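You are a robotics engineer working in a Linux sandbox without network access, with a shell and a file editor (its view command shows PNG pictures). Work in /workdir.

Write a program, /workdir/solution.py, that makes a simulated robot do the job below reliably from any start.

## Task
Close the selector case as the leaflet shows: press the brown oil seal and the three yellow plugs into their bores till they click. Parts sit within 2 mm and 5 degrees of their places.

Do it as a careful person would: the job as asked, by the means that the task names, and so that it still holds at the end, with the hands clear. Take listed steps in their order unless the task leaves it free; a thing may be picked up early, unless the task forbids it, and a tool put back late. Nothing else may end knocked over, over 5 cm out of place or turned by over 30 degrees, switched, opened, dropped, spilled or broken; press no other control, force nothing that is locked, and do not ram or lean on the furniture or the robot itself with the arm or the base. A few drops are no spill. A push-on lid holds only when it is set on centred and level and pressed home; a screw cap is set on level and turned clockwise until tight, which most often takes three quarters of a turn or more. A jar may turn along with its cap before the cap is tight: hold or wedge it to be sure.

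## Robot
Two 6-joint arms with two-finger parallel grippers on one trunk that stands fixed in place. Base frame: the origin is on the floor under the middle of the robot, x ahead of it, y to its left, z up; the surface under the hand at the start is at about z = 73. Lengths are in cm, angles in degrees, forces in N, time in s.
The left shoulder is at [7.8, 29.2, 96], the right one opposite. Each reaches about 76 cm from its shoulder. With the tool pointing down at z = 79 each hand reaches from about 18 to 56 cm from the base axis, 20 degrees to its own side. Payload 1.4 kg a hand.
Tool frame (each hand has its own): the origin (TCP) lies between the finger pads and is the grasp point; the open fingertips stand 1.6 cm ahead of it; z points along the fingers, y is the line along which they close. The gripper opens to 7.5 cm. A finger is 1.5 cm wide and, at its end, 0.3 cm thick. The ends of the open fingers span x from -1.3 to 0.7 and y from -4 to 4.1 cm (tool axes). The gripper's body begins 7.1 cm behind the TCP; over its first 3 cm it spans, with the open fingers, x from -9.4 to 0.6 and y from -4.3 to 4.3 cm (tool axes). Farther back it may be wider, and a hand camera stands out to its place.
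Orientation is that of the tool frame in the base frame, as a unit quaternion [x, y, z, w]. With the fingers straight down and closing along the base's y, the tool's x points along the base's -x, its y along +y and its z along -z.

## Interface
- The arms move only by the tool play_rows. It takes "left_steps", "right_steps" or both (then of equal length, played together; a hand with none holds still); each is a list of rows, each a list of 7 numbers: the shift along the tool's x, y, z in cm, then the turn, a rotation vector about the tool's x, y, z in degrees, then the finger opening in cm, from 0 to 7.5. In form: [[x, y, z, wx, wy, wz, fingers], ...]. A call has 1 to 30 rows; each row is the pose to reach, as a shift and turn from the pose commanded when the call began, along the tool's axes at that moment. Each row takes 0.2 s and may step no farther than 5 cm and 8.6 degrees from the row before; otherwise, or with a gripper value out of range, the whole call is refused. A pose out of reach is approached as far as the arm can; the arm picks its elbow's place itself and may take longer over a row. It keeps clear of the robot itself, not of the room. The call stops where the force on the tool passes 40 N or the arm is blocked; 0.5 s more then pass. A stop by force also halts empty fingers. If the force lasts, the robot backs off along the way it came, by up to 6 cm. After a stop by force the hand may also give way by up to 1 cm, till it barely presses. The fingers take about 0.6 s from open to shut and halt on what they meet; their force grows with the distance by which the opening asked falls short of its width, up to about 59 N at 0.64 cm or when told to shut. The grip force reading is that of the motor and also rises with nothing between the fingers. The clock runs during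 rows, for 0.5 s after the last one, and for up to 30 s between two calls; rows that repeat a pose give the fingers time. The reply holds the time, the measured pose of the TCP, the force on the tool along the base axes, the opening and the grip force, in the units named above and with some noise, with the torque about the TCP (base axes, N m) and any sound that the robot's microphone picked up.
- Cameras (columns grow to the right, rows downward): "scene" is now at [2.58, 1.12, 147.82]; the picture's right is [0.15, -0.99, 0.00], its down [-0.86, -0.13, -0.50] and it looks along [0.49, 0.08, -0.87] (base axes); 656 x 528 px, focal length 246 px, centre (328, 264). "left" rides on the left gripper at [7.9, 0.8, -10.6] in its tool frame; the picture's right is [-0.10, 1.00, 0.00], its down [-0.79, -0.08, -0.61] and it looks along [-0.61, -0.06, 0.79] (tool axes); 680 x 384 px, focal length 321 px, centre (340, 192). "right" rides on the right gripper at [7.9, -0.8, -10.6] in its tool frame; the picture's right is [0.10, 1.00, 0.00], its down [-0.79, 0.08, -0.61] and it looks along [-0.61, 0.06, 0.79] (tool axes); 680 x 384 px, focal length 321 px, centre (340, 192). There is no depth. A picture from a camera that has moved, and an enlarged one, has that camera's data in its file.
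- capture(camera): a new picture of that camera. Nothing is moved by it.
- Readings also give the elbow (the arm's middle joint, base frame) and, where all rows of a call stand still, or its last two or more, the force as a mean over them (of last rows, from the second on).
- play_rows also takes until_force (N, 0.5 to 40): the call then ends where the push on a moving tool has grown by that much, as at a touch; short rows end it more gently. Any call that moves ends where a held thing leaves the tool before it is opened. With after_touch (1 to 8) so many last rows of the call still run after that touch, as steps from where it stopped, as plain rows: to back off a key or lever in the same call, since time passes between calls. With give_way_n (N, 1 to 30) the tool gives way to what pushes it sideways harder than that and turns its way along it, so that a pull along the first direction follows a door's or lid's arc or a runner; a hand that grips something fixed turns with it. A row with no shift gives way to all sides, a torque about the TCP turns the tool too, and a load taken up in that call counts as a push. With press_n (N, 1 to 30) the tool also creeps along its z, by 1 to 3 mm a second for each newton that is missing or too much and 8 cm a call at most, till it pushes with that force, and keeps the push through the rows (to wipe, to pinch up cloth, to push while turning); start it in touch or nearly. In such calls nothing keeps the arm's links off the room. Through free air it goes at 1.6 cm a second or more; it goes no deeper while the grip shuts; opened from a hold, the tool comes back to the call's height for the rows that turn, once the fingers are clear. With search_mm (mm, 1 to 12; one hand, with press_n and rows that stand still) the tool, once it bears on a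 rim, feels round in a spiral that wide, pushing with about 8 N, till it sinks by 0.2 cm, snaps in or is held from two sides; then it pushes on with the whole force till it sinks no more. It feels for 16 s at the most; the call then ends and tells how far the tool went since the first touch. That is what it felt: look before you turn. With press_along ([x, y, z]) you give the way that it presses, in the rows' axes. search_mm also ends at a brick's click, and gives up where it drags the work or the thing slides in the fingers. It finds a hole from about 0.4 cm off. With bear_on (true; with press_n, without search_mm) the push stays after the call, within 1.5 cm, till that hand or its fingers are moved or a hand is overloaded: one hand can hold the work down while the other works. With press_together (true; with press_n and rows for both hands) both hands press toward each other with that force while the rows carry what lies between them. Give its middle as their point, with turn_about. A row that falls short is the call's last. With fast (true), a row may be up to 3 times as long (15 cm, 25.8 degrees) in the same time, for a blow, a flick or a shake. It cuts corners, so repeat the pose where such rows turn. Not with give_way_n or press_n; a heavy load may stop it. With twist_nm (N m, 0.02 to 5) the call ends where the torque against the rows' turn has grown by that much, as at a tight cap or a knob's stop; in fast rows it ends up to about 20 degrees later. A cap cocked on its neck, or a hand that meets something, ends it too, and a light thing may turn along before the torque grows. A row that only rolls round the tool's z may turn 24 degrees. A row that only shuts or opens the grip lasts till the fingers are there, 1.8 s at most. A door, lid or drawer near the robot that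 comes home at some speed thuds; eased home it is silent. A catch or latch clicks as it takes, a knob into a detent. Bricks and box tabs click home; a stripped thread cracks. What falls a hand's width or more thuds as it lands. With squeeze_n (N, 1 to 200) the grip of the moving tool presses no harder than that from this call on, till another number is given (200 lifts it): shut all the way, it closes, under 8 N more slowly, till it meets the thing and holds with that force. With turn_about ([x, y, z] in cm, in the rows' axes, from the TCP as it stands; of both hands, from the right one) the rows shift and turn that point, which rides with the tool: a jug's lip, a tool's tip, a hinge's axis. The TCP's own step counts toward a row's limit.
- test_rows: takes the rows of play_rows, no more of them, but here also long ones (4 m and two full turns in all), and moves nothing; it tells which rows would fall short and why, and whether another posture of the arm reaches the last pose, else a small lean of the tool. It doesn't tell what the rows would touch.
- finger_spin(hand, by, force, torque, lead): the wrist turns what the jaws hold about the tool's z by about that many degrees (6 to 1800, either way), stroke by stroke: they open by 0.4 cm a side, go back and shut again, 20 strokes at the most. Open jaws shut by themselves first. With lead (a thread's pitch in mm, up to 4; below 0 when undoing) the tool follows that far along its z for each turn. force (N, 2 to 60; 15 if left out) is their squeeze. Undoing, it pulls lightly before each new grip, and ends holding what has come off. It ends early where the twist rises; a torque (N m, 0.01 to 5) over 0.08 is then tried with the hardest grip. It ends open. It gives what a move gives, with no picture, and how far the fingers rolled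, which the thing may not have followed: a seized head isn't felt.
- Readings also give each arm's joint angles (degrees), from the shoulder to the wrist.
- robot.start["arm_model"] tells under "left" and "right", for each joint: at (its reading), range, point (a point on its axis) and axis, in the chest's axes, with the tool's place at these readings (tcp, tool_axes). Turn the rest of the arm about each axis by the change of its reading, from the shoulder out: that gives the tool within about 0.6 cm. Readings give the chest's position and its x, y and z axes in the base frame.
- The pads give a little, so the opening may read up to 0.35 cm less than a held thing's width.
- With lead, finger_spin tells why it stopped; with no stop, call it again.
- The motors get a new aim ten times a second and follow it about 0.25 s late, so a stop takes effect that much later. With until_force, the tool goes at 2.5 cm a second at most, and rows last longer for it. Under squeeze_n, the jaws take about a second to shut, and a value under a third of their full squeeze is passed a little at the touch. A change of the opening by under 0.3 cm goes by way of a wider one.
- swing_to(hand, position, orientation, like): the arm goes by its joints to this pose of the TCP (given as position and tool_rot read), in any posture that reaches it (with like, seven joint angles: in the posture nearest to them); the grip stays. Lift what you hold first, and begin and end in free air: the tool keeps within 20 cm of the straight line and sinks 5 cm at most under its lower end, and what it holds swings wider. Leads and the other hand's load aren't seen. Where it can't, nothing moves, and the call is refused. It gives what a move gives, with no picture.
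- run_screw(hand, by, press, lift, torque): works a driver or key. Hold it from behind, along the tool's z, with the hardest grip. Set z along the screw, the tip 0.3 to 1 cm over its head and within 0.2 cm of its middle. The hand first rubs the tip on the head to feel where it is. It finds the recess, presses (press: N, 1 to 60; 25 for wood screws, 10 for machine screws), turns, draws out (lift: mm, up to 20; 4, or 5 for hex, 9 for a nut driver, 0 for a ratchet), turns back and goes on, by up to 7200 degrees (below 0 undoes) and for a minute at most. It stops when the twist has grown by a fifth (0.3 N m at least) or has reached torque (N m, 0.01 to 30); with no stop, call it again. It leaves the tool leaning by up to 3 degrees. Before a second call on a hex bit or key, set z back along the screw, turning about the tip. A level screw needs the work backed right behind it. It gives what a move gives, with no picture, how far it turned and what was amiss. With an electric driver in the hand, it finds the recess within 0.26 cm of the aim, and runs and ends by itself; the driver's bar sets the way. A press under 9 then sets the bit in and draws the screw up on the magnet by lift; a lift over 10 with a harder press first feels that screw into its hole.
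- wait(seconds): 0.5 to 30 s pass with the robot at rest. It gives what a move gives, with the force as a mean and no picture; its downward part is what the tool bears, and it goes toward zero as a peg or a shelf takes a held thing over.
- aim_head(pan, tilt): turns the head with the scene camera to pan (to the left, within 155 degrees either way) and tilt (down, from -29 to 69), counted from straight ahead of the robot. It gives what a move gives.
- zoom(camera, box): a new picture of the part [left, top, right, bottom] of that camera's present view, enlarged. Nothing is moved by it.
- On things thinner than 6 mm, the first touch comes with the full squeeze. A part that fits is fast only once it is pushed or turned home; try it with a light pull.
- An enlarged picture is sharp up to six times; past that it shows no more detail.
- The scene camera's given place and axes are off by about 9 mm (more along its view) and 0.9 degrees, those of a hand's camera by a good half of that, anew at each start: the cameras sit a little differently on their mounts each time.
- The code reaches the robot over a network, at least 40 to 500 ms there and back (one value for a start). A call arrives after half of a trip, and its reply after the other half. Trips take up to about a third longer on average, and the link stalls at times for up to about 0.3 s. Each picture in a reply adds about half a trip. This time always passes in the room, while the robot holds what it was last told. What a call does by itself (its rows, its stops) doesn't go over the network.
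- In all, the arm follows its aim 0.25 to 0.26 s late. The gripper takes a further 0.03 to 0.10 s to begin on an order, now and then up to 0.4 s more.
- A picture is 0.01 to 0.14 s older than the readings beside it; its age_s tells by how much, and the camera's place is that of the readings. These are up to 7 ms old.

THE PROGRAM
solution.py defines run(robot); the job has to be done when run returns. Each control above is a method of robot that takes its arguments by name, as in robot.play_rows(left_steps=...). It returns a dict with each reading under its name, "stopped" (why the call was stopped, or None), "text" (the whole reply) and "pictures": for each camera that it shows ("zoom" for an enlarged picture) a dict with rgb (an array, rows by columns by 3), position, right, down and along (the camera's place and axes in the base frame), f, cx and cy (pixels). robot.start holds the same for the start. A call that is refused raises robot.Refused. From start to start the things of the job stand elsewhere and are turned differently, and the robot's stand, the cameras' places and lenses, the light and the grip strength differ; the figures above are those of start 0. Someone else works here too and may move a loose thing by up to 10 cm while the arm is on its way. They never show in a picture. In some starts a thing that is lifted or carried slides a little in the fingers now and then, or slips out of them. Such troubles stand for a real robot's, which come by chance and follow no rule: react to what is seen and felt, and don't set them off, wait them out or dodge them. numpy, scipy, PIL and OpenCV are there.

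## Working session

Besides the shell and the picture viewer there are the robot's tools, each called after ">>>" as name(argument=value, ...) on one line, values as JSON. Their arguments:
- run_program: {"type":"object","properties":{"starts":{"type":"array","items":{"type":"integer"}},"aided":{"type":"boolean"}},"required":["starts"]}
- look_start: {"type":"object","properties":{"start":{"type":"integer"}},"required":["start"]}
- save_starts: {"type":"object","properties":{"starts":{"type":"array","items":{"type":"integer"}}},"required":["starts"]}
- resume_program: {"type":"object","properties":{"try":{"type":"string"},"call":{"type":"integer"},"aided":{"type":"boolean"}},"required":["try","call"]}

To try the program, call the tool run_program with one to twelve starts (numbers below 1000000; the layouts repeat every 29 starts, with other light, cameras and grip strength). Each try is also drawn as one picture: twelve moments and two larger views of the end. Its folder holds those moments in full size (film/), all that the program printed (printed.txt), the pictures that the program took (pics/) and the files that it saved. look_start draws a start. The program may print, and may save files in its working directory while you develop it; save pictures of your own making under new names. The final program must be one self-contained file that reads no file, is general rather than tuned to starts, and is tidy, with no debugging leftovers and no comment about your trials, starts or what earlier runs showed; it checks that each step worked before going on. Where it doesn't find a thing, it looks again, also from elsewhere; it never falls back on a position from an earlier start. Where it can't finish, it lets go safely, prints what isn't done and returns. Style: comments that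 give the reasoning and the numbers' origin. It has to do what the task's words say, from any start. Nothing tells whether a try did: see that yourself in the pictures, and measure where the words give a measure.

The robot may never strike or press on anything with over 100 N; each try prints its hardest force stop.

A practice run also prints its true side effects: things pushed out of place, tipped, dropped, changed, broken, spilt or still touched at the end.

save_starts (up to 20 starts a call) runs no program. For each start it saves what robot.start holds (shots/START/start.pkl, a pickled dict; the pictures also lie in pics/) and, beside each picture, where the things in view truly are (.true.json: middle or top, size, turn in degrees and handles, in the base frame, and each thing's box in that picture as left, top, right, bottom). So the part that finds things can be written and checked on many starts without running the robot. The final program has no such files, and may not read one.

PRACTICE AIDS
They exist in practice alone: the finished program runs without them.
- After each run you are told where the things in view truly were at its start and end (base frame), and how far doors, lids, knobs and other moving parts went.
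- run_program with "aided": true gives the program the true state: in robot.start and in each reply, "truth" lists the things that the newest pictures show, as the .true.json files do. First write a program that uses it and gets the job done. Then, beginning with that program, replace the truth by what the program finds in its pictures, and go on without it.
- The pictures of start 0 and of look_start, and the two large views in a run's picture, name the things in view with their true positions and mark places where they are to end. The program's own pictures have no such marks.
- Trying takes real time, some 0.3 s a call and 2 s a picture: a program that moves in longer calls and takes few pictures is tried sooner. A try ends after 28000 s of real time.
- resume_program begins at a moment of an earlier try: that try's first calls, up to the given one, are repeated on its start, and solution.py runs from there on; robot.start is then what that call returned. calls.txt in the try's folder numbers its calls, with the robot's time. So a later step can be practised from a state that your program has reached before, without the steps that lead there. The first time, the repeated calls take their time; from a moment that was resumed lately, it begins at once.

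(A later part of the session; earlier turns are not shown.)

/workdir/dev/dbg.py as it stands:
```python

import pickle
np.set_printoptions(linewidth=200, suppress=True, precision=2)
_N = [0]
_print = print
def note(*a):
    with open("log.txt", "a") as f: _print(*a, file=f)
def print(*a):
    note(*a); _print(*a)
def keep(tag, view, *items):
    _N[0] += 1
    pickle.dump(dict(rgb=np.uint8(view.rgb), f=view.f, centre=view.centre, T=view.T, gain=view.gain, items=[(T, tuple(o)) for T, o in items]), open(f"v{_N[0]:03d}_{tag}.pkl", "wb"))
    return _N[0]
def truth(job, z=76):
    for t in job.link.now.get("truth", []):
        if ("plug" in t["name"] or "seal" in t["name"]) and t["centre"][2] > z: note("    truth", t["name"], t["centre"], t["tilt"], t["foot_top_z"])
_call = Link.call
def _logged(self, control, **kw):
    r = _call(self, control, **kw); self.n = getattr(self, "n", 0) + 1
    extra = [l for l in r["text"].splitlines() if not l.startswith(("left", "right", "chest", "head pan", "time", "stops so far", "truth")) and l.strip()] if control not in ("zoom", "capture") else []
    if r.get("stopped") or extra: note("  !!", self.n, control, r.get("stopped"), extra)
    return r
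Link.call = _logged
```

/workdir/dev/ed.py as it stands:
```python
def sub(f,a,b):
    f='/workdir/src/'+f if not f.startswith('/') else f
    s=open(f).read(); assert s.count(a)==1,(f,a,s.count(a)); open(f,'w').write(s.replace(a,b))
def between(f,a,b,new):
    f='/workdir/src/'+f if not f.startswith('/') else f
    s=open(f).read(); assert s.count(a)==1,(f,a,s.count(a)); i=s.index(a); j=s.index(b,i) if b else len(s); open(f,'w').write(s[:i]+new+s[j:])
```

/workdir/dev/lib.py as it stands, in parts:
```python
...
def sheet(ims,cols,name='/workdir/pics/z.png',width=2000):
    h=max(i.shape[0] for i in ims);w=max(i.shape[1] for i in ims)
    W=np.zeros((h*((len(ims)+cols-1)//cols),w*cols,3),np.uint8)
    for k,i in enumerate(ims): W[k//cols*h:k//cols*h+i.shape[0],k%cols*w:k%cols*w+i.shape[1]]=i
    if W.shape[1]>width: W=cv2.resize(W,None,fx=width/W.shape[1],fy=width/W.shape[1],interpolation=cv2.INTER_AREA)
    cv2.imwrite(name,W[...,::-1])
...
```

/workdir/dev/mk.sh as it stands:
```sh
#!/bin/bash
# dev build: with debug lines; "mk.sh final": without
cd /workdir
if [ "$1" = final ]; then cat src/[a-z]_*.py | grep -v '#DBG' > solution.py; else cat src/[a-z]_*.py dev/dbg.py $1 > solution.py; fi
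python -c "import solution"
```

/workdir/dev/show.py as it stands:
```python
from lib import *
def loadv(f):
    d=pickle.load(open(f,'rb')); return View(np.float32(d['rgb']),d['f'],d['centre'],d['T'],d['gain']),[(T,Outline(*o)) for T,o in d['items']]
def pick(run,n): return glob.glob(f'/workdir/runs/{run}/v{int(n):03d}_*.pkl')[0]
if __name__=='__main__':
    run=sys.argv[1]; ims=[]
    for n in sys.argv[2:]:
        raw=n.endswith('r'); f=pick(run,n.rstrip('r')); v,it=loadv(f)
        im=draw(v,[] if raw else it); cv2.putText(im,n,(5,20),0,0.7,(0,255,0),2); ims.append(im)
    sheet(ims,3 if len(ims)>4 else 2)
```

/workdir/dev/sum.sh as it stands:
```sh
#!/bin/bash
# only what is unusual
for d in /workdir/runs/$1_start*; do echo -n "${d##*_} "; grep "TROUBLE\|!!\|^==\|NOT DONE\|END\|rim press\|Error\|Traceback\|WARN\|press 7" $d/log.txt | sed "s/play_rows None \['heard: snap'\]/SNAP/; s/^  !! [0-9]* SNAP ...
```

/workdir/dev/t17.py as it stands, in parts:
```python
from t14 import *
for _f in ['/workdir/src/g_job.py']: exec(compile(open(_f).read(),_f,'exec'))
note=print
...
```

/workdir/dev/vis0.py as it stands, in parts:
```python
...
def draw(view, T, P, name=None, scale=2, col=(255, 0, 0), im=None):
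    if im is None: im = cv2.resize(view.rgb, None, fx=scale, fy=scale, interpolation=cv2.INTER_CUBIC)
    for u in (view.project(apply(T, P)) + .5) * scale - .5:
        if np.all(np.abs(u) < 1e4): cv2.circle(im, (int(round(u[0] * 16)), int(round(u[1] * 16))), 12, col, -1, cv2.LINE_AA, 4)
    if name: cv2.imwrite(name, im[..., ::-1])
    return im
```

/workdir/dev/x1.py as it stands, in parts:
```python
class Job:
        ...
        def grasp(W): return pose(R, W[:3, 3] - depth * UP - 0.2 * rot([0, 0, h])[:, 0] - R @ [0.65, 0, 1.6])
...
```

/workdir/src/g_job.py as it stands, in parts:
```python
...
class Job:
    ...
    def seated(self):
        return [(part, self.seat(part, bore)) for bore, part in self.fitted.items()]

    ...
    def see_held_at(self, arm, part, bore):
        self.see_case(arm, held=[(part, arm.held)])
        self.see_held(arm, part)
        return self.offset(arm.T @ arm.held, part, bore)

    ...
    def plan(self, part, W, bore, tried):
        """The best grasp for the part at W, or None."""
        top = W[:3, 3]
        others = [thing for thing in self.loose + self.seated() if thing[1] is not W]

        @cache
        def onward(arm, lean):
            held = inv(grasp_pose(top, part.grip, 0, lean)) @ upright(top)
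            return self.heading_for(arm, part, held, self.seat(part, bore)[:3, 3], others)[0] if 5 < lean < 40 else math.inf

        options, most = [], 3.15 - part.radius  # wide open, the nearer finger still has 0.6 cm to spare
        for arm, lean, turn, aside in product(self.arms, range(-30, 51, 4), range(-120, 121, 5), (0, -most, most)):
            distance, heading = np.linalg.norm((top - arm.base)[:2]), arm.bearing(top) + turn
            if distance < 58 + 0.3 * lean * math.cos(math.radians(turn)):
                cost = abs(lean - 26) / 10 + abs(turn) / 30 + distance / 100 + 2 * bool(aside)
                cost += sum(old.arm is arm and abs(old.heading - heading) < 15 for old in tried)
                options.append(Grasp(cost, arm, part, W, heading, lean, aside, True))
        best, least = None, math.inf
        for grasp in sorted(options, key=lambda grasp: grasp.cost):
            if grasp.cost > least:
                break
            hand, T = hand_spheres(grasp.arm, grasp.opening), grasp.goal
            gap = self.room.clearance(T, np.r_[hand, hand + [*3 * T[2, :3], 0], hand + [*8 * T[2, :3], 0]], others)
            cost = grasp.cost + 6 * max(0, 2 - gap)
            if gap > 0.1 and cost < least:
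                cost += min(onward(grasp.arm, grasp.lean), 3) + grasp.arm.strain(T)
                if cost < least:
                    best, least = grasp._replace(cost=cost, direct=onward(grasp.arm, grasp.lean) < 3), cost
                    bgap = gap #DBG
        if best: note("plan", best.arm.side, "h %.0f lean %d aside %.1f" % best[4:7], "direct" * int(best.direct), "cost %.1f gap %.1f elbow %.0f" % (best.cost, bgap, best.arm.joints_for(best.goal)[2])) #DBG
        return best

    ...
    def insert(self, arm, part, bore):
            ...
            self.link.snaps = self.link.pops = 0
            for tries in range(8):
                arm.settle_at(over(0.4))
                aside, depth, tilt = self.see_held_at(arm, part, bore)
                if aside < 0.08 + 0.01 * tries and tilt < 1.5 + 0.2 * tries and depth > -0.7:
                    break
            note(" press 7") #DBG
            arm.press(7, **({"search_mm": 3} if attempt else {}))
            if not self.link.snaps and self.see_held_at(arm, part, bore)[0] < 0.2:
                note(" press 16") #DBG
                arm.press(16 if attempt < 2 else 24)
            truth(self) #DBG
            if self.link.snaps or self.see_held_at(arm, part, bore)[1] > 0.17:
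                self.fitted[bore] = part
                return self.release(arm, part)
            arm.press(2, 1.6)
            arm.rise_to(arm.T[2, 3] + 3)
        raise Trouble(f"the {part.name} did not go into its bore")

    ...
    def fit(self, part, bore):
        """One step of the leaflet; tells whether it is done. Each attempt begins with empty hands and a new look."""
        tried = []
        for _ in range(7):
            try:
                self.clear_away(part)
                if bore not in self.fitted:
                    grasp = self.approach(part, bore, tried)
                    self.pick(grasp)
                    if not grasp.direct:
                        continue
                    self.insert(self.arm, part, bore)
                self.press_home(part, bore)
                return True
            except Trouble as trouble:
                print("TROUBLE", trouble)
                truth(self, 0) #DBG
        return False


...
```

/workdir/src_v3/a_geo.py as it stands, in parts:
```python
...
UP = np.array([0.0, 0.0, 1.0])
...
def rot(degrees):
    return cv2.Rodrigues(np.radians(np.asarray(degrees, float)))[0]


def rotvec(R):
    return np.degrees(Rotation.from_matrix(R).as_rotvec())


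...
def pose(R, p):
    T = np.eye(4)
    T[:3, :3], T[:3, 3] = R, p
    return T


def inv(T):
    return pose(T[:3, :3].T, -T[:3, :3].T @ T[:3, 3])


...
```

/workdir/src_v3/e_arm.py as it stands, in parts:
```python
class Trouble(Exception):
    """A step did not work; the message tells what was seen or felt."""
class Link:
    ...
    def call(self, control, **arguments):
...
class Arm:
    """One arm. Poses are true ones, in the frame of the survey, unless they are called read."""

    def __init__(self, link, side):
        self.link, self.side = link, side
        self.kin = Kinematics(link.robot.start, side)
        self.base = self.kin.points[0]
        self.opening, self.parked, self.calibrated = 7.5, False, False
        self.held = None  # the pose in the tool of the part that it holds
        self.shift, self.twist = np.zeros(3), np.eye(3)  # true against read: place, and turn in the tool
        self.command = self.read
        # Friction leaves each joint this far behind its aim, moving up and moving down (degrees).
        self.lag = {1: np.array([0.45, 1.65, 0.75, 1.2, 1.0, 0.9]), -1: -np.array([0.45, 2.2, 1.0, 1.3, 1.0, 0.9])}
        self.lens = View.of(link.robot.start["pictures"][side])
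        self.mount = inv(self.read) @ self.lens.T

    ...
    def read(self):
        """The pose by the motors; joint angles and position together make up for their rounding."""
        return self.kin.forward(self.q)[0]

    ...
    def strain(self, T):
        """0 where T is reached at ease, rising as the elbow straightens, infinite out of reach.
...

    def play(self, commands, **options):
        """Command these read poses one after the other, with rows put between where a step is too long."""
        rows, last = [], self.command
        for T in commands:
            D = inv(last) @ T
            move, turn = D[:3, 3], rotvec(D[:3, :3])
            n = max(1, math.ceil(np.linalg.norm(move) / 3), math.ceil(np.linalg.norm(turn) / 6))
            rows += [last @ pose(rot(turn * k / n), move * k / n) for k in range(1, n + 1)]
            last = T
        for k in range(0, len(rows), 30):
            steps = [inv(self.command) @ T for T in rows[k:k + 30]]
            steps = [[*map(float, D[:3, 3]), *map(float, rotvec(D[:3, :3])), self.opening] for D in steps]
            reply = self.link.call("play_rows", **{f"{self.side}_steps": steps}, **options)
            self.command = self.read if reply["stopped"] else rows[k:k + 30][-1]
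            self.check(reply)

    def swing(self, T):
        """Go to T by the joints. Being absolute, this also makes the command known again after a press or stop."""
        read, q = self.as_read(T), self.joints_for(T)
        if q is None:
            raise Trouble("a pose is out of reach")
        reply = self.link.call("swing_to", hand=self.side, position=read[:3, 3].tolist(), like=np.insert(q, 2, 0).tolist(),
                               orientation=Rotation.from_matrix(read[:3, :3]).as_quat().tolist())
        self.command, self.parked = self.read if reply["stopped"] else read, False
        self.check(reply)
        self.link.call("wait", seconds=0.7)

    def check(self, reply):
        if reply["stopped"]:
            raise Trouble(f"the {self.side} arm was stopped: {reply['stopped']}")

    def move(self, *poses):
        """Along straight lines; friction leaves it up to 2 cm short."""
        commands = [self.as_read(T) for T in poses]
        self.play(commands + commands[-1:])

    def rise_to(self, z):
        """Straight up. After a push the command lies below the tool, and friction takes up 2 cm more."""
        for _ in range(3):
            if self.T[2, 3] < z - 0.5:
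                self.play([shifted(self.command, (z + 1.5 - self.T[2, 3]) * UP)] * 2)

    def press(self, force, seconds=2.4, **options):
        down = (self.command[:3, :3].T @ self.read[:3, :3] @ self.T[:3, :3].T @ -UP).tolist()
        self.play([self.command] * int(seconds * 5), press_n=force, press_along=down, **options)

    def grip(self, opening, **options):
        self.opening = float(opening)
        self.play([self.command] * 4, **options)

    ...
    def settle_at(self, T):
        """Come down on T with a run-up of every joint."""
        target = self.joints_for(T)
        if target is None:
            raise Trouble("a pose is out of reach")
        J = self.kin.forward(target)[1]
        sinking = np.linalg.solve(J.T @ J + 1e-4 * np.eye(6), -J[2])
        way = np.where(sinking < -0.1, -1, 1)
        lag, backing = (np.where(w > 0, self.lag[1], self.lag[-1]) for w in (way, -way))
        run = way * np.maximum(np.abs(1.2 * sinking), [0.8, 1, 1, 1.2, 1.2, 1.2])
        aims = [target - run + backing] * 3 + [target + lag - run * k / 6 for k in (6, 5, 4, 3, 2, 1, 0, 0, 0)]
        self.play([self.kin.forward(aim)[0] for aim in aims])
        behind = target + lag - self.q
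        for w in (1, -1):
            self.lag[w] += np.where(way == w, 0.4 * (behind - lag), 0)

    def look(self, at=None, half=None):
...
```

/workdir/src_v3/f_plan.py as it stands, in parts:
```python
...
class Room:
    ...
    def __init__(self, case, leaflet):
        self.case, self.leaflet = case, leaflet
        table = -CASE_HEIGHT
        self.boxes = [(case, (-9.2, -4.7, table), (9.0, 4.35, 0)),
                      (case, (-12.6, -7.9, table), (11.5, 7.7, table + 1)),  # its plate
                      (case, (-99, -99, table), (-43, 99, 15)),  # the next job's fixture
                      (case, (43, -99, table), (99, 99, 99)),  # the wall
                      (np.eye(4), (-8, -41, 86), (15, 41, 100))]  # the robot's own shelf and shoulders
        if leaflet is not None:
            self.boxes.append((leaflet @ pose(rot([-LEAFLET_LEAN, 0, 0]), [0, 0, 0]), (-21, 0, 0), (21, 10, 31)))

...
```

```bash
cd /workdir/dev; python - <<'E'
from ed import *
between('e_arm.py','    def play(self, commands','    def swing(','''    def play(self, commands, strict=True, **options):
        """Command these read poses one after the other, with rows put between where a step is too long.

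        A call that ends early is a Trouble, unless `strict` is off because the caller measures the outcome."""
        rows, last = [], self.command
        for T in commands:
            D = inv(last) @ T
            move, turn = D[:3, 3], rotvec(D[:3, :3])
            n = max(1, math.ceil(np.linalg.norm(move) / 3), math.ceil(np.linalg.norm(turn) / 6))
            rows += [last @ pose(rot(turn * k / n), move * k / n) for k in range(1, n + 1)]
            last = T
        for k in range(0, len(rows), 30):
            steps = [inv(self.command) @ T for T in rows[k:k + 30]]
            steps = [[*map(float, D[:3, 3]), *map(float, rotvec(D[:3, :3])), self.opening] for D in steps]
            reply = self.link.call("play_rows", **{f"{self.side}_steps": steps}, **options)
            if not self.arrived(reply, rows[k:k + 30][-1], strict):
                return

    def arrived(self, reply, command, strict=True):
        """Rows count from the pose last commanded, so that is kept track of; after an early end it is the read one."""
        why = reply["stopped"] or next((line for line in reply["text"].splitlines() if "out of reach" in line), None)
        self.command = self.read if why else command
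        if why and strict:
            raise Trouble(f"the {self.side} arm did not arrive: {why}")
        return not why

''')
sub('e_arm.py','''        self.command, self.parked = self.read if reply["stopped"] else read, False
        self.check(reply)
''','''        self.parked = False
        self.arrived(reply, read)
''')
between('e_arm.py','    def check(self','    def move(','')
sub('e_arm.py','(z + 1.5 - self.T[2, 3]) * UP)] * 2)','(z + 1.5 - self.T[2, 3]) * UP)] * 2, strict=False)')
sub('e_arm.py','int(seconds * 5), press_n','int(seconds * 5), strict=False, press_n')
sub('e_arm.py','self.play([self.command] * 4, **options)','self.play([self.command] * 4, strict=False)')
sub('e_arm.py','def grip(self, opening, **options)','def grip(self, opening)')
sub('e_arm.py','''        # Friction leaves each joint this far behind its aim, moving up and moving down (degrees).
        self.lag = {1: np.array([0.45, 1.65, 0.75, 1.2, 1.0, 0.9]), -1: -np.array([0.45, 2.2, 1.0, 1.3, 1.0, 0.9])}
''','''        self.lag = dict(self.LAG)
''')
sub('e_arm.py','''unless they are called read."""
''','''unless they are called read."""

    # Friction leaves each joint this far behind its aim, moving up and moving down (degrees).
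    LAG = {1: np.array([0.45, 1.65, 0.75, 1.2, 1.0, 0.9]), -1: -np.array([0.45, 2.2, 1.0, 1.3, 1.0, 0.9])}
''')
sub('e_arm.py','''            self.lag[w] += np.where(way == w, 0.4 * (behind - lag), 0)
''','''            learned = self.lag[w] + np.where(way == w, 0.4 * (behind - lag), 0)
            self.lag[w] = np.clip(learned, self.LAG[w] - 2, self.LAG[w] + 2)
        note("    lag", self.lag[1] - self.LAG[1], self.lag[-1] - self.LAG[-1]) #DBG
''')
sub('f_plan.py','''(np.eye(4), (-8, -41, 86), (15, 41, 100))]  # the robot's own shelf and shoulders''','''(np.eye(4), (-8, -47, 81), (18.5, 47, 88)),  # the robot's own shelf
                      (np.eye(4), (-8, -38, 86), (14, 38, 100))]  # and its shoulders''')
sub('g_job.py','''                cost += sum(old.arm is arm and abs(old.heading - heading) < 15 for old in tried)
''','''                cost += sum(0.5 + 1.5 * (abs(old.heading - heading) < 25) for old in failed if old.arm is arm)
''')
sub('g_job.py','''        others = [thing for thing in self.loose + self.seated() if thing[1] is not W]
''','''        others = [thing for thing in self.loose + self.seated() if thing[1] is not W]
        failed = [old for old in tried if np.linalg.norm(old.W - W) < 3]
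''')
sub('g_job.py','''                cost += min(onward(grasp.arm, grasp.lean), 3) + grasp.arm.strain(T)
''','''                strain = grasp.arm.strain(T)
                cost += min(onward(grasp.arm, grasp.lean), 3) + strain + strain ** 2 / 2
''')
sub('g_job.py','''            if not self.link.snaps and self.see_held_at(arm, part, bore)[0] < 0.2:
                note(" press 16") #DBG
                arm.press(16 if attempt < 2 else 24)
''','''            if not self.link.snaps:
                aside, depth, _ = self.see_held_at(arm, part, bore)
                if aside < 0.2 and depth < part.height - part.grip - 0.35:
                    note(" press 16") #DBG
                    arm.press(16 if attempt < 2 else 24)
''')
sub('g_job.py','for _ in range(7):\n            try','for _ in range(10):\n            try')
sub('/workdir/dev/dbg.py','if not l.startswith(("left", "right", "chest", "head pan", "time", "stops so far", "truth")) and l.strip()]','if not l.startswith(("left_", "right_", "left joints", "right joints", "chest", "head pan", "time", "stops so far", "truth")) and l.strip()]')
E
time python t17.py 1 3 5 13 15 17 18 2>&1 | cut -c1-120
```

```text
1 seal: plan left h -21 lean 30 aside 0.0 direct cost 0.8 gap 4.1 elbow 122
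1 wide: plan right h 31 lean 46 aside 1.4  cost 12.1 gap 1.4 elbow 55
1 far: plan right h 7 lean 26 aside 0.0 direct cost 0.5 gap 6.2 elbow 94
plan right h 33 lean 26 aside 0.0 direct cost 0.4 gap 3.2 elbow 116
1 near: plan right h 7 lean 26 aside 0.0 direct cost 0.5 gap 6.2 elbow 94
3 seal: plan left h -13 lean 26 aside 0.0 direct cost 0.4 gap 4.2 elbow 119
3 wide: plan left h -10 lean 26 aside 0.0 direct cost 0.5 gap 5.4 elbow 98
3 far: plan right h 37 lean 50 aside 1.9  cost 20.6 gap 0.1 elbow 52
plan right h 49 lean 30 aside 0.0 direct cost 0.8 gap 3.8 elbow 122
    time 4.0
3 near: plan right h 37 lean 50 aside 1.9  cost 20.6 gap 0.1 elbow 52
    time 3.0
5 seal: plan right h 26 lean 26 aside 0.0 direct cost 0.3 gap 3.6 elbow 138
5 wide: plan right h 20 lean -26 aside 0.0  cost 8.7 gap 2.0 elbow 121
    time 10.3
5 far: plan right h -23 lean 6 aside 0.0 direct cost 5.0 gap 1.6 elbow 85
plan right h 20 lean 26 aside 0.0 direct cost 1.5 gap 2.3 elbow 82
    time 2.4
5 near: plan right h -23 lean 6 aside 0.0 direct cost 5.0 gap 1.6 elbow 85
13 seal: plan left h -22 lean 14 aside 1.1 direct cost 4.1 gap 2.1 elbow 106
13 wide: plan left h 26 lean 22 aside -1.4 direct cost 9.4 gap 0.9 elbow 117
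    time 3.7
13 far: plan left h -17 lean -30 aside -1.9  cost 12.4 gap 1.8 elbow 121
plan left h 1 lean 26 aside 0.0 direct cost 0.7 gap 2.1 elbow 85
    time 6.0
13 near: plan left h -17 lean -30 aside -1.9  cost 12.4 gap 1.8 elbow 121
    time 8.6
15 seal: plan left h -15 lean 30 aside 0.0 direct cost 0.8 gap 7.3 elbow 124
15 wide: plan left h -5 lean 46 aside 0.0  cost 5.6 gap 7.2 elbow 62
    time 4.5
15 far: plan right h 41 lean 26 aside 0.0 direct cost 1.4 gap 2.0 elbow 115
plan right h 43 lean 26 aside 0.0 direct cost 0.4 gap 6.7 elbow 116
15 near: plan right h 41 lean 26 aside 0.0 direct cost 1.4 gap 2.0 elbow 115
17 seal: plan right h 28 lean 26 aside 0.0 direct cost 0.5 gap 2.0 elbow 145
17 wide: plan right h 10 lean 26 aside 0.0 direct cost 0.5 gap 4.6 elbow 101
17 far: plan right h -38 lean 26 aside 0.0 direct cost 0.4 gap 2.8 elbow 105
plan right h 45 lean 26 aside 0.0 direct cost 1.8 gap 2.8 elbow 149
17 near: plan right h 45 lean 26 aside 0.0 direct cost 1.8 gap 2.8 elbow 149
18 seal: plan left h -23 lean 38 aside 0.0 direct cost 4.4 gap 1.7 elbow 57
18 wide: plan left h -22 lean 26 aside 0.0 direct cost 0.4 gap 2.5 elbow 125
18 far: plan left h -28 lean 26 aside 0.0 direct cost 0.5 gap 3.0 elbow 82
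plan left h -4 lean 38 aside 0.0 direct cost 5.7 gap 2.9 elbow 44
    time 2.8
18 near: plan left h -4 lean 38 aside 0.0 direct cost 5.7 gap 2.9 elbow 44
    time 4.2
real	1m0.891s
user	1m0.720s
sys	0m0.285s
```

```bash
cd /workdir; dev/mk.sh
```

```text
(no output)
```

>>> run_program(starts=[42,71,34,63,30,59,32,61,44,46,47,76], aided=true)

```text
start 42: the program ran to its end; ended at 335 s after 235 calls; force stops 0; side effects: none; picture: runs/029_start42/film.png
truly, at the start (base frame, cm): oil seal middle [45.0, 25.5, 73.6], turned 90.0 degrees; wide bore plug middle [39.2, 50.2, 73.8], turned -154.0 degrees; narrow bore plug middle [21.6, 26.6, 73.8], turned 109.0 degrees; narrow bore plug middle [56.5, 26.8, 73.8], turned -155.0 degrees; leaflet middle [57.0, 55.1, 86.3], turned -42.0 degrees; star knob middle [5.0, 62.6, 74.0], turned -45.0 degrees
truly, at the end (base frame, cm): oil seal middle [33.6, 42.4, 80.5], turned 136.0 degrees; wide bore plug middle [36.4, 36.7, 80.7], turned -142.0 degrees; narrow bore plug middle [39.4, 33.4, 80.6], turned -167.0 degrees; narrow bore plug middle [41.1, 37.7, 80.6], turned -149.0 degrees
TROUBLE the left camera does not show the wide plug where it should be

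start 71: the program ran to its end; ended at 324 s after 213 calls; force stops 0; side effects: none; picture: runs/029_start71/film.png
truly, at the start (base frame, cm): oil seal middle [45.0, 25.5, 73.6], turned 90.0 degrees; wide bore plug middle [39.2, 50.2, 73.8], turned -154.0 degrees; narrow bore plug middle [21.6, 26.6, 73.8], turned 109.0 degrees; narrow bore plug middle [56.5, 26.8, 73.8], turned -155.0 degrees; leaflet middle [57.0, 55.1, 86.3], turned -42.0 degrees
truly, at the end (base frame, cm): oil seal middle [33.6, 42.4, 80.5], turned 127.0 degrees; wide bore plug middle [36.4, 36.7, 80.7], turned -167.0 degrees; narrow bore plug middle [39.4, 33.4, 80.6], turned -168.0 degrees; narrow bore plug middle [41.1, 37.7, 80.6], turned -144.0 degrees

start 34: the program ran to its end; ended at 348 s after 248 calls; force stops 0; side effects: none; picture: runs/029_start34/film.png
truly, at the start (base frame, cm): oil seal middle [35.5, -15.7, 73.6], turned -157.0 degrees; wide bore plug middle [23.5, -26.9, 73.8], turned -27.0 degrees; narrow bore plug middle [44.4, -46.6, 73.8], turned -78.0 degrees; narrow bore plug middle [55.9, -38.4, 73.8], turned -32.0 degrees; leaflet middle [51.2, -64.7, 86.3], turned -133.0 degrees; star knob middle [62.6, -5.0, 74.0], turned -135.0 degrees
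truly, at the end (base frame, cm): oil seal middle [42.4, -33.6, 80.5], turned 157.0 degrees; wide bore plug middle [36.7, -36.4, 80.7], turned -105.0 degrees; narrow bore plug middle [33.4, -39.4, 80.7], turned -75.0 degrees; narrow bore plug middle [37.7, -41.1, 80.6], turned -76.0 degrees
TROUBLE the right camera does not show the oil seal where it should be

start 63: the program ran to its end; ended at 344 s after 220 calls; force stops 0; side effects: none; picture: runs/029_start63/film.png
truly, at the start (base frame, cm): oil seal middle [35.5, -15.7, 73.6], turned -157.0 degrees; wide bore plug middle [23.5, -26.9, 73.8], turned -27.0 degrees; narrow bore plug middle [44.4, -46.6, 73.8], turned -78.0 degrees; narrow bore plug middle [55.9, -38.4, 73.8], turned -32.0 degrees; star knob middle [62.6, -5.0, 74.0], turned -135.0 degrees
truly, at the end (base frame, cm): oil seal middle [42.4, -33.6, 80.5], turned 172.0 degrees; wide bore plug middle [36.7, -36.4, 80.7], turned -91.0 degrees; narrow bore plug middle [33.5, -39.4, 80.7], turned -73.0 degrees; narrow bore plug middle [37.7, -41.1, 80.6], turned -41.0 degrees
truly, parts that move: yellow tilting fixture turns from 0 (shut) to 40 (open) degrees: -0 at the start, -0 to -0 on the way, -0 at the end

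start 30: the program ran to its end; ended at 458 s after 266 calls; force stops 0; side effects: none; picture: runs/029_start30/film.png
truly, at the start (base frame, cm): oil seal middle [44.2, 15.7, 73.6], turned 75.0 degrees; wide bore plug middle [66.6, -7.2, 73.8], turned -41.0 degrees; narrow bore plug middle [54.0, -24.2, 73.8], turned 87.0 degrees; narrow bore plug middle [40.5, -7.8, 73.8], turned 117.0 degrees; star knob middle [47.8, 35.7, 74.0], turned -90.0 degrees
truly, at the end (base frame, cm): oil seal middle [53.7, 1.2, 80.5], turned 65.0 degrees; wide bore plug middle [51.7, -4.8, 80.7], turned -50.0 degrees; narrow bore plug middle [51.5, -9.2, 80.6], turned 103.0 degrees; narrow bore plug middle [55.7, -7.4, 80.6], turned 108.0 degrees; star knob middle [47.8, 35.7, 74.0], turned -90.0 degrees; star knob middle [55.3, 35.7, 74.0], turned -90.0 degrees
TROUBLE the right camera does not show the wide plug where it should be

start 59: the program ran to its end; ended at 323 s after 236 calls; force stops 0; side effects: none; picture: runs/029_start59/film.png
truly, at the start (base frame, cm): oil seal middle [44.2, 15.7, 73.6], turned 75.0 degrees; wide bore plug middle [66.6, -7.2, 73.8], turned -41.0 degrees; narrow bore plug middle [54.0, -24.2, 73.8], turned 87.0 degrees; narrow bore plug middle [40.5, -7.8, 73.8], turned 117.0 degrees; star knob middle [47.8, 35.7, 74.0], turned -90.0 degrees; star knob middle [55.3, 35.7, 74.0], turned -90.0 degrees
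truly, at the end (base frame, cm): oil seal middle [53.7, 1.2, 80.5], turned 65.0 degrees; wide bore plug middle [51.7, -4.8, 80.7], turned -46.0 degrees; narrow bore plug middle [51.5, -9.2, 80.7], turned 104.0 degrees; narrow bore plug middle [55.7, -7.4, 80.6], turned 109.0 degrees; star knob middle [47.8, 35.7, 74.0], turned -90.0 degrees
truly, parts that move: yellow tilting fixture turns from 0 (shut) to 40 (open) degrees: -0 at the start, -0 to -0 on the way, -0 at the end

start 32: the program ran to its end; ended at 327 s after 215 calls; force stops 0; side effects: none; picture: runs/029_start32/film.png
truly, at the start (base frame, cm): oil seal middle [45.1, 21.3, 73.6], turned 138.0 degrees; wide bore plug middle [52.5, 22.1, 73.8], turned -119.0 degrees; narrow bore plug middle [65.4, 0.1, 73.8], turned -4.0 degrees; narrow bore plug middle [32.5, 0.8, 73.8], turned 5.0 degrees; star knob middle [47.8, 40.7, 74.0], turned -90.0 degrees; yellow tilting fixture middle [53.1, 61.8, 79.5], turned to -0.0 degrees (shut 0.0, open 40.0)
truly, at the end (base frame, cm): oil seal middle [53.7, 6.2, 80.5], turned 124.0 degrees; wide bore plug middle [51.7, 0.2, 80.7], turned -142.0 degrees; narrow bore plug middle [64.7, 1.2, 74.3], turned 40.0 degrees; narrow bore plug middle [55.7, -2.4, 80.7], turned -15.0 degrees; star knob middle [47.8, 40.7, 74.0], turned -90.0 degrees
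truly, parts that move: yellow tilting fixture turns from 0 (shut) to 40 (open) degrees: -0 at the start, -0 to -0 on the way, -0 at the end
TROUBLE the right camera does not show the narrow plug where it should be
TROUBLE no grasp reaches the narrow plug
TROUBLE no grasp reaches the narrow plug
TROUBLE no grasp reaches the narrow plug
TROUBLE no grasp reaches the narrow plug
TROUBLE no grasp reaches the narrow plug
TROUBLE no grasp reaches the narrow plug
TROUBLE no grasp reaches the narrow plug
TROUBLE no grasp reaches the narrow plug
TROUBLE no grasp reaches the narrow plug
NOT DONE narrow plug near

start 61: the program ran to its end; ended at 490 s after 267 calls; force stops 0; side effects: none; picture: runs/029_start61/film.png
truly, at the start (base frame, cm): oil seal middle [45.1, 21.3, 73.6], turned 138.0 degrees; wide bore plug middle [52.5, 22.1, 73.8], turned -119.0 degrees; narrow bore plug middle [65.4, 0.1, 73.8], turned -4.0 degrees; narrow bore plug middle [32.5, 0.8, 73.8], turned 5.0 degrees; star knob middle [47.8, 40.7, 74.0], turned -90.0 degrees; star knob middle [55.3, 40.7, 74.0], turned -90.0 degrees
truly, at the end (base frame, cm): oil seal middle [53.7, 6.2, 80.5], turned 123.0 degrees; wide bore plug middle [51.7, 0.2, 80.7], turned -143.0 degrees; narrow bore plug middle [65.1, 0.7, 74.1], turned 11.0 degrees; narrow bore plug middle [55.7, -2.4, 80.6], turned -16.0 degrees; star knob middle [47.8, 40.7, 74.0], turned -90.0 degrees; star knob middle [55.3, 40.7, 74.0], turned -90.0 degrees
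truly, parts that move: yellow tilting fixture turns from 0 (shut) to 40 (open) degrees: -0 at the start, -0 to -0 on the way, -0 at the end
TROUBLE the right camera does not show the narrow plug where it should be
TROUBLE the right camera does not show the narrow plug where it should be
TROUBLE the right camera does not show the narrow plug where it should be
TROUBLE the right camera does not show the narrow plug where it should be
TROUBLE the right camera does not show the narrow plug where it should be
TROUBLE the right camera does not show the narrow plug where it should be
TROUBLE the right camera does not show the narrow plug where it should be
TROUBLE the right camera does not show the narrow plug where it should be
TROUBLE the right camera does not show the narrow plug where it should be
TROUBLE the right camera does not show the narrow plug where it should be
NOT DONE narrow plug near

start 44: the program ran to its end; ended at 366 s after 259 calls; force stops 0; side effects: none; picture: runs/029_start44/film.png
truly, at the start (base frame, cm): oil seal middle [44.7, 19.5, 73.6], turned -33.0 degrees; wide bore plug middle [69.9, 23.9, 73.8], turned 153.0 degrees; narrow bore plug middle [45.2, -18.6, 73.8], turned 20.0 degrees; narrow bore plug middle [36.3, -2.2, 73.8], turned 10.0 degrees; star knob middle [47.8, 35.7, 74.0], turned -90.0 degrees; star knob middle [55.3, 35.7, 74.0], turned -90.0 degrees
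truly, at the end (base frame, cm): oil seal middle [53.7, 1.2, 80.5], turned -62.0 degrees; wide bore plug middle [51.7, -4.8, 80.7], turned 107.0 degrees; narrow bore plug middle [51.5, -9.2, 80.6], turned -2.0 degrees; narrow bore plug middle [55.7, -7.4, 80.8], turned -8.0 degrees; star knob middle [47.8, 35.7, 74.0], turned -90.0 degrees
truly, parts that move: yellow tilting fixture turns from 0 (shut) to 40 (open) degrees: -0 at the start, -0 to -0 on the way, -0 at the end
TROUBLE the left camera does not show the oil seal where it should be

start 46: the program ran to its end; ended at 294 s after 196 calls; force stops 0; side effects: none; picture: runs/029_start46/film.png
truly, at the start (base frame, cm): oil seal middle [33.8, -18.3, 73.6], turned 53.0 degrees; wide bore plug middle [51.4, -22.1, 73.8], turned -94.0 degrees; narrow bore plug middle [41.1, -57.7, 73.8], turned -71.0 degrees; narrow bore plug middle [31.9, -29.8, 73.8], turned 86.0 degrees; leaflet middle [56.1, -64.8, 86.3], turned -136.0 degrees
truly, at the end (base frame, cm): oil seal middle [45.9, -37.1, 80.5], turned 9.0 degrees; wide bore plug middle [40.2, -40.0, 80.7], turned -120.0 degrees; narrow bore plug middle [41.2, -44.6, 80.6], turned -55.0 degrees; narrow bore plug middle [37.0, -42.9, 80.6], turned 16.0 degrees
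truly, parts that move: yellow tilting fixture turns from 0 (shut) to 40 (open) degrees: -0 at the start, -0 to -0 on the way, -0 at the end

start 47: the program ran to its end; ended at 427 s after 236 calls; force stops 0; side effects: none; picture: runs/029_start47/film.png
truly, at the start (base frame, cm): oil seal middle [67.2, 26.9, 73.6], turned 9.0 degrees; wide bore plug middle [41.2, 15.6, 73.8], turned 156.0 degrees; narrow bore plug middle [51.6, 5.8, 73.8], turned -68.0 degrees; narrow bore plug middle [66.0, 9.6, 73.8], turned 59.0 degrees; star knob middle [24.4, 53.7, 74.0], turned -45.0 degrees; leaflet middle [69.9, 46.4, 86.3], turned -46.0 degrees
truly, at the end (base frame, cm): oil seal middle [47.7, 28.2, 80.5], turned 30.0 degrees; wide bore plug middle [50.5, 22.6, 80.7], turned 168.0 degrees; narrow bore plug middle [55.2, 23.6, 80.6], turned -39.0 degrees; narrow bore plug middle [53.5, 19.3, 80.7], turned 56.0 degrees; star knob middle [19.1, 48.4, 74.0], turned -45.0 degrees; star knob middle [24.4, 53.7, 74.0], turned -45.0 degrees
TROUBLE the left camera does not show the narrow plug where it should be

start 76: the program ran to its end; ended at 343 s after 218 calls; force stops 0; side effects: none; picture: runs/029_start76/film.png
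truly, at the start (base frame, cm): oil seal middle [67.2, 26.9, 73.6], turned 9.0 degrees; wide bore plug middle [41.2, 15.6, 73.8], turned 156.0 degrees; narrow bore plug middle [51.6, 5.8, 73.8], turned -68.0 degrees; narrow bore plug middle [66.0, 9.6, 73.8], turned 59.0 degrees; star knob middle [19.1, 48.4, 74.0], turned -45.0 degrees; star knob middle [24.4, 53.7, 74.0], turned -45.0 degrees
truly, at the end (base frame, cm): oil seal middle [47.7, 28.2, 80.5], turned 30.0 degrees; wide bore plug middle [50.5, 22.6, 80.7], turned 118.0 degrees; narrow bore plug middle [55.2, 23.6, 80.6], turned -47.0 degrees; narrow bore plug middle [53.5, 19.3, 80.7], turned 56.0 degrees; star knob middle [19.1, 48.4, 74.0], turned -45.0 degrees; star knob middle [24.4, 53.7, 74.0], turned -45.0 degrees
TROUBLE the left camera does not show the wide plug where it should be
```

```bash
cd /workdir; dev/sum.sh 029 | cut -c1-330; for s in 32 61; do echo; sed -n '/== narrow plug near/,$p' runs/029_start$s/log.txt | grep -v "truth [ow]\|lag" | cut -c1-170 | head -34; done
```

```text
start30 =seal p r16 S =wide WARN part 42 0.14 WARN part 43 0.15 TROUBLE the right camera does not show the wide plug where it should be   !! 94 play_rows None ['right hand out of reach, approached as far as the arm can: row 1 (row 1: the arm is stretched; short by 2.0 cm and 0.0 degrees)']   !! 95 play_rows None ['right hand out
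start32 =seal p r16 S =wide p S =far p r16 S =near WARN part 86 0.15 WARN part 87 0.20 TROUBLE the right camera does not show the narrow plug where it should be TROUBLE no grasp reaches the narrow plug TROUBLE no grasp reaches the narrow plug TROUBLE no grasp reaches the narrow plug TROUBLE no grasp reaches the narrow plug TROUB
start34 =seal WARN part 12 0.00 WARN part 13 0.05 TROUBLE the right camera does not show the oil seal where it should be p r16 S =wide   !! 111 play_rows None ['right hand out of reach, approached as far as the arm can: row 2 (row 2: joint 4 at its end (1 is at the shoulder); short by 1.1 cm and 0.0 degrees)']   !! 112 play_rows
start42 =seal p r16 S =wide WARN part 38 0.24 WARN part 39 0.23 TROUBLE the left camera does not show the wide plug where it should be p S =far p S =near   !! 193 play_rows None ['left hand out of reach, approached as far as the arm can: row 2 (row 2: joint 4 at its end (1 is at the shoulder); short by 2.9 cm and 0.0 degrees)'] 
start44 =seal WARN part 11 0.00 WARN part 12 0.05 TROUBLE the left camera does not show the oil seal where it should be p r16 S =wide p S =far p S =near p S END t=366 
start46 =seal p r16 S =wide p S =far p S =near p S END t=294 
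start47 =seal p r16 S =wide p S =far WARN part 66 0.00 WARN part 67 0.00 TROUBLE the left camera does not show the narrow plug where it should be p S =near p S END t=427 
start59 =seal p r16 S =wide p S =far p S =near p S END t=323 
start61 =seal p r16 S =wide p S =far p S =near WARN part 82 0.17 WARN part 83 0.19 TROUBLE the right camera does not show the narrow plug where it should be WARN part 86 0.25 WARN part 87 0.36 TROUBLE the right camera does not show the narrow plug where it should be WARN part 90 0.22 WARN part 91 0.34 TROUBLE the right camera do
start63 =seal p r16 S =wide   !! 97 play_rows None ['right hand out of reach, approached as far as the arm can: row 3 (row 3: joint 4 at its end (1 is at the shoulder); short by 2.8 cm and 0.0 degrees)']   !! 98 play_rows None ['right hand out of reach, approached as far as the arm can: row 1 (row 1: joint 4 at its end (1 is at 
start71 =seal p r16 S =wide p S =far p S =near   !! 168 play_rows None ['left hand out of reach, approached as far as the arm can: row 2 (row 2: joint 4 at its end (1 is at the shoulder); short by 2.1 cm and 0.0 degrees)']   !! 169 play_rows None ['left hand out of reach, approached as far as the arm can: row 1 (row 1: joint 4 a
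start76 =seal p r16 S =wide WARN part 47 0.00 WARN part 48 0.00 TROUBLE the left camera does not show the wide plug where it should be p S =far p S =near p S END t=343 

== narrow plug near t=234
scene 81 narrow plug 0.93 0.19 [65.99 -0.4  74.22] in case [ 0.93 11.85 -5.8 ]
plan right h 36 lean 46 aside 1.9  cost 18.8 gap 0.5 elbow 48
  part 82 0.95 0.18 [65.7  -0.59 74.77] [-0.57  0.24] in tool [-1.32  0.27 14.83] [-27.33   0.35 -50.36]
  part 83 0.95 0.14 [65.47 -0.37 75.06] [-0.59  0.61] in tool [1.33 2.27 2.17] [-41.58   0.38 -39.42]
  grasp err [ 0.17 -0.36  1.56] F [-0.3 -1.4  3.1] elbow 49
  part 84 0.87 0.22 [65.49 -0.34 75.03] [-0.64  0.49] in tool [0.1  1.81 1.45] [-41.14  -0.13 -39.87]
  grasp err [-0.14  0.1   0.18] F [-1.9 -0.7  3.5] elbow 51
  part 85 0.86 0.25 [65.45 -0.35 75.12] [-0.64  0.54] in tool [-0.21  1.97  1.1 ] [-41.13   0.04 -39.89]
  grasp err [-0.09 -0.07 -0.28] F [-14.7  -7.8   3.7] elbow 50
  part 86 0.15 0.36 [65.44  1.02 74.68] [0.2  0.67] in tool [-0.19  2.95  2.13] [-41.74  -0.44 -39.25]
WARN part 86 0.15
  part 87 0.20 0.54 [65.13  0.74 74.86] [ 0.87 -6.27] in tool [-0.03  2.9   1.71] [-38.94  -6.4  -41.54]
WARN part 87 0.20
TROUBLE the right camera does not show the narrow plug where it should be
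    truth narrow bore plug [65.0, 0.9, 74.1] 59 [72.2, 76.1]
    truth narrow bore plug [55.7, -2.4, 80.7] 3 [79.8, 81.6]
scene 89 narrow plug 0.51 0.47 [66.93  0.86 72.31] in case [-0.28 11.14 -5.8 ]
TROUBLE no grasp reaches the narrow plug
    truth narrow bore plug [64.7, 1.2, 74.3] 90 [72.5, 76.0]
    truth narrow bore plug [55.7, -2.4, 80.7] 3 [79.8, 81.6]
scene 91 narrow plug 0.52 0.45 [66.92  0.86 72.31] in case [-0.28 11.14 -5.8 ]
TROUBLE no grasp reaches the narrow plug
    truth narrow bore plug [64.7, 1.2, 74.3] 90 [72.5, 76.0]
    truth narrow bore plug [55.7, -2.4, 80.7] 3 [79.8, 81.6]
scene 93 narrow plug 0.53 0.47 [66.67  0.87 72.61] in case [-0.3  11.14 -5.8 ]
TROUBLE no grasp reaches the narrow plug
    truth narrow bore plug [64.7, 1.2, 74.3] 90 [72.5, 76.0]
    truth narrow bore plug [55.7, -2.4, 80.7] 3 [79.8, 81.6]
scene 95 narrow plug 0.51 0.48 [66.75  0.87 72.51] in case [-0.3  11.14 -5.8 ]
TROUBLE no grasp reaches the narrow plug
    truth narrow bore plug [64.7, 1.2, 74.3] 90 [72.5, 76.0]
    truth narrow bore plug [55.7, -2.4, 80.7] 3 [79.8, 81.6]
scene 97 narrow plug 0.51 0.45 [66.89  0.86 72.36] in case [-0.29 11.14 -5.8 ]

== narrow plug near t=260
scene 78 narrow plug 0.90 0.16 [64.98  1.53 74.34] in case [ 0.96 11.85 -5.8 ]
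plan right h 38 lean 46 aside 1.9  cost 18.7 gap 0.5 elbow 49
  part 79 0.94 0.20 [64.81  1.55 74.81] [-0.66  0.07] in tool [ 0.11  0.84 14.59] [-28.33  -0.1  -49.8 ]
  part 80 0.88 0.17 [64.61  1.62 75.1 ] [-0.93  0.81] in tool [1.4  2.18 2.17] [-41.67   0.49 -39.32]
  grasp err [ 0.21 -0.26  1.6 ] F [-0.1 -0.9  2.9] elbow 49
  part 81 0.76 0.26 [64.61  1.64 75.1 ] [-0.72  0.74] in tool [-0.32  1.92  1.26] [-40.79   0.04 -40.24]
  grasp err [-0.28 -0.03 -0.24] F [-12.5  -6.4   3.8] elbow 50
  part 82 0.17 0.19 [64.74  1.22 75.16] [ 6.14 -0.99] in tool [0.26 1.39 1.02] [-44.2   -5.39 -36.05]
WARN part 82 0.17
  part 83 0.19 0.42 [66.63  6.48 76.06] [-3.3  -4.97] in tool [-3.68  4.34  3.81] [-37.45  -2.68 -43.28]
WARN part 83 0.19
TROUBLE the right camera does not show the narrow plug where it should be
    truth narrow bore plug [65.1, 0.7, 74.1] 57 [72.2, 76.0]
    truth narrow bore plug [55.7, -2.4, 80.6] 0 [79.8, 81.5]
scene 85 narrow plug 0.53 0.55 [64.21  2.28 74.81] in case [ 0.22 11.48 -5.8 ]
plan right h 39 lean 46 aside 1.9  cost 23.0 gap 0.1 elbow 49
  part 86 0.25 0.57 [67.3   4.72 71.47] [-13.76  -1.13] in tool [-1.28  1.07 19.51] [-18.04   6.91 -53.94]
WARN part 86 0.25
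  part 87 0.36 0.41 [66.81  4.06 72.04] [  9.64 -12.71] in tool [-0.88  0.84 18.62] [-27.5  -16.56 -47.46]
WARN part 87 0.36
TROUBLE the right camera does not show the narrow plug where it should be
    truth narrow bore plug [65.1, 0.7, 74.1] 57 [72.2, 76.0]
    truth narrow bore plug [55.7, -2.4, 80.6] 0 [79.8, 81.5]
scene 89 narrow plug 0.53 0.56 [64.22  2.29 74.79] in case [ 0.21 11.48 -5.8 ]
plan right h 39 lean 46 aside 1.9  cost 25.0 gap 0.1 elbow 49
  part 90 0.22 0.52 [67.1   4.58 71.66] [-14.6   -2.48] in tool [-1.23  1.02 19.16] [-16.61   6.49 -54.45]
WARN part 90 0.22
  part 91 0.34 0.46 [67.09  4.33 71.86] [ -2.2  -14.88] in tool [-1.18  0.82 18.9 ] [-18.38 -10.91 -53.16]
WARN part 91 0.34
TROUBLE the right camera does not show the narrow plug where it should be
    truth narrow bore plug [65.1, 0.7, 74.1] 57 [72.2, 76.0]
    truth narrow bore plug [55.7, -2.4, 80.6] 0 [79.8, 81.5]
scene 93 narrow plug 0.54 0.56 [64.33  2.27 74.66] in case [ 0.22 11.49 -5.8 ]
```

```bash
cd /workdir/dev; cat > /tmp/s.py <<'E'
import sys; sys.path.insert(0,'/workdir/dev')
from show import *
ims=[]
for run,ns in [('029_start32',(81,82,84,85,86,87)),('029_start61',(80,81,82))]:
  for n in ns:
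    v,it=loadv(pick(run,n)); im=draw(v,[]); cv2.putText(im,f'{run} {n}',(5,20),0,0.7,(0,255,0),2); ims.append(cv2.resize(im,(680,384)) if im.shape[0]!=384 else im)
sheet(ims,3)
E
python /tmp/s.py; grep -h "lag" ../runs/029_start*/log.txt | awk 'NR%25==0' | head -30; ls ../runs/029_start32/film
```

```text
    lag [ 0.07 -0.13  0.04  0.    0.23 -0.2 ] [ 0.    0.    0.16 -0.05  0.    0.  ]
    lag [-0.06 -0.04  0.09  0.    0.13 -0.18] [0.   0.   0.   0.11 0.   0.  ]
    lag [-0.05 -0.19 -0.08  0.    0.22 -0.1 ] [0.   0.   0.01 0.04 0.   0.  ]
    lag [ 0.05 -0.36  0.2   0.    0.12  0.05] [ 0.    0.    0.   -0.28  0.    0.  ]
    lag [ 0.01 -0.04  0.05  0.    0.29 -0.11] [0.   0.   0.   0.14 0.   0.  ]
    lag [ 0.13 -0.32  0.11  0.    0.17 -0.01] [0.   0.   0.   0.08 0.   0.  ]
    lag [ 0.06 -0.4   0.01  0.    0.02  0.06] [0.   0.   0.   0.26 0.   0.  ]
    lag [ 0.03 -0.26 -0.08  0.    0.03  0.06] [0.   0.   0.   0.26 0.   0.  ]
    lag [-0.01 -0.12  0.06  0.   -0.05 -0.31] [ 0.    0.   -0.13 -0.16  0.    0.  ]
    lag [-0.09 -0.45 -0.08  0.    0.01 -0.2 ] [ 0.    0.    0.   -0.01  0.    0.  ]
    lag [-0.05 -0.3  -0.12  0.    0.03 -0.16] [0.   0.   0.   0.11 0.   0.  ]
    lag [-0.12 -0.41 -0.1   0.   -0.12 -0.1 ] [0.   0.   0.   0.38 0.   0.  ]
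00_0s.png
01_17s.png
02_43s.png
03_64s.png
04_81s.png
05_99s.png
06_130s.png
07_157s.png
08_187s.png
09_223s.png
10_279s.png
11_327s.png
```

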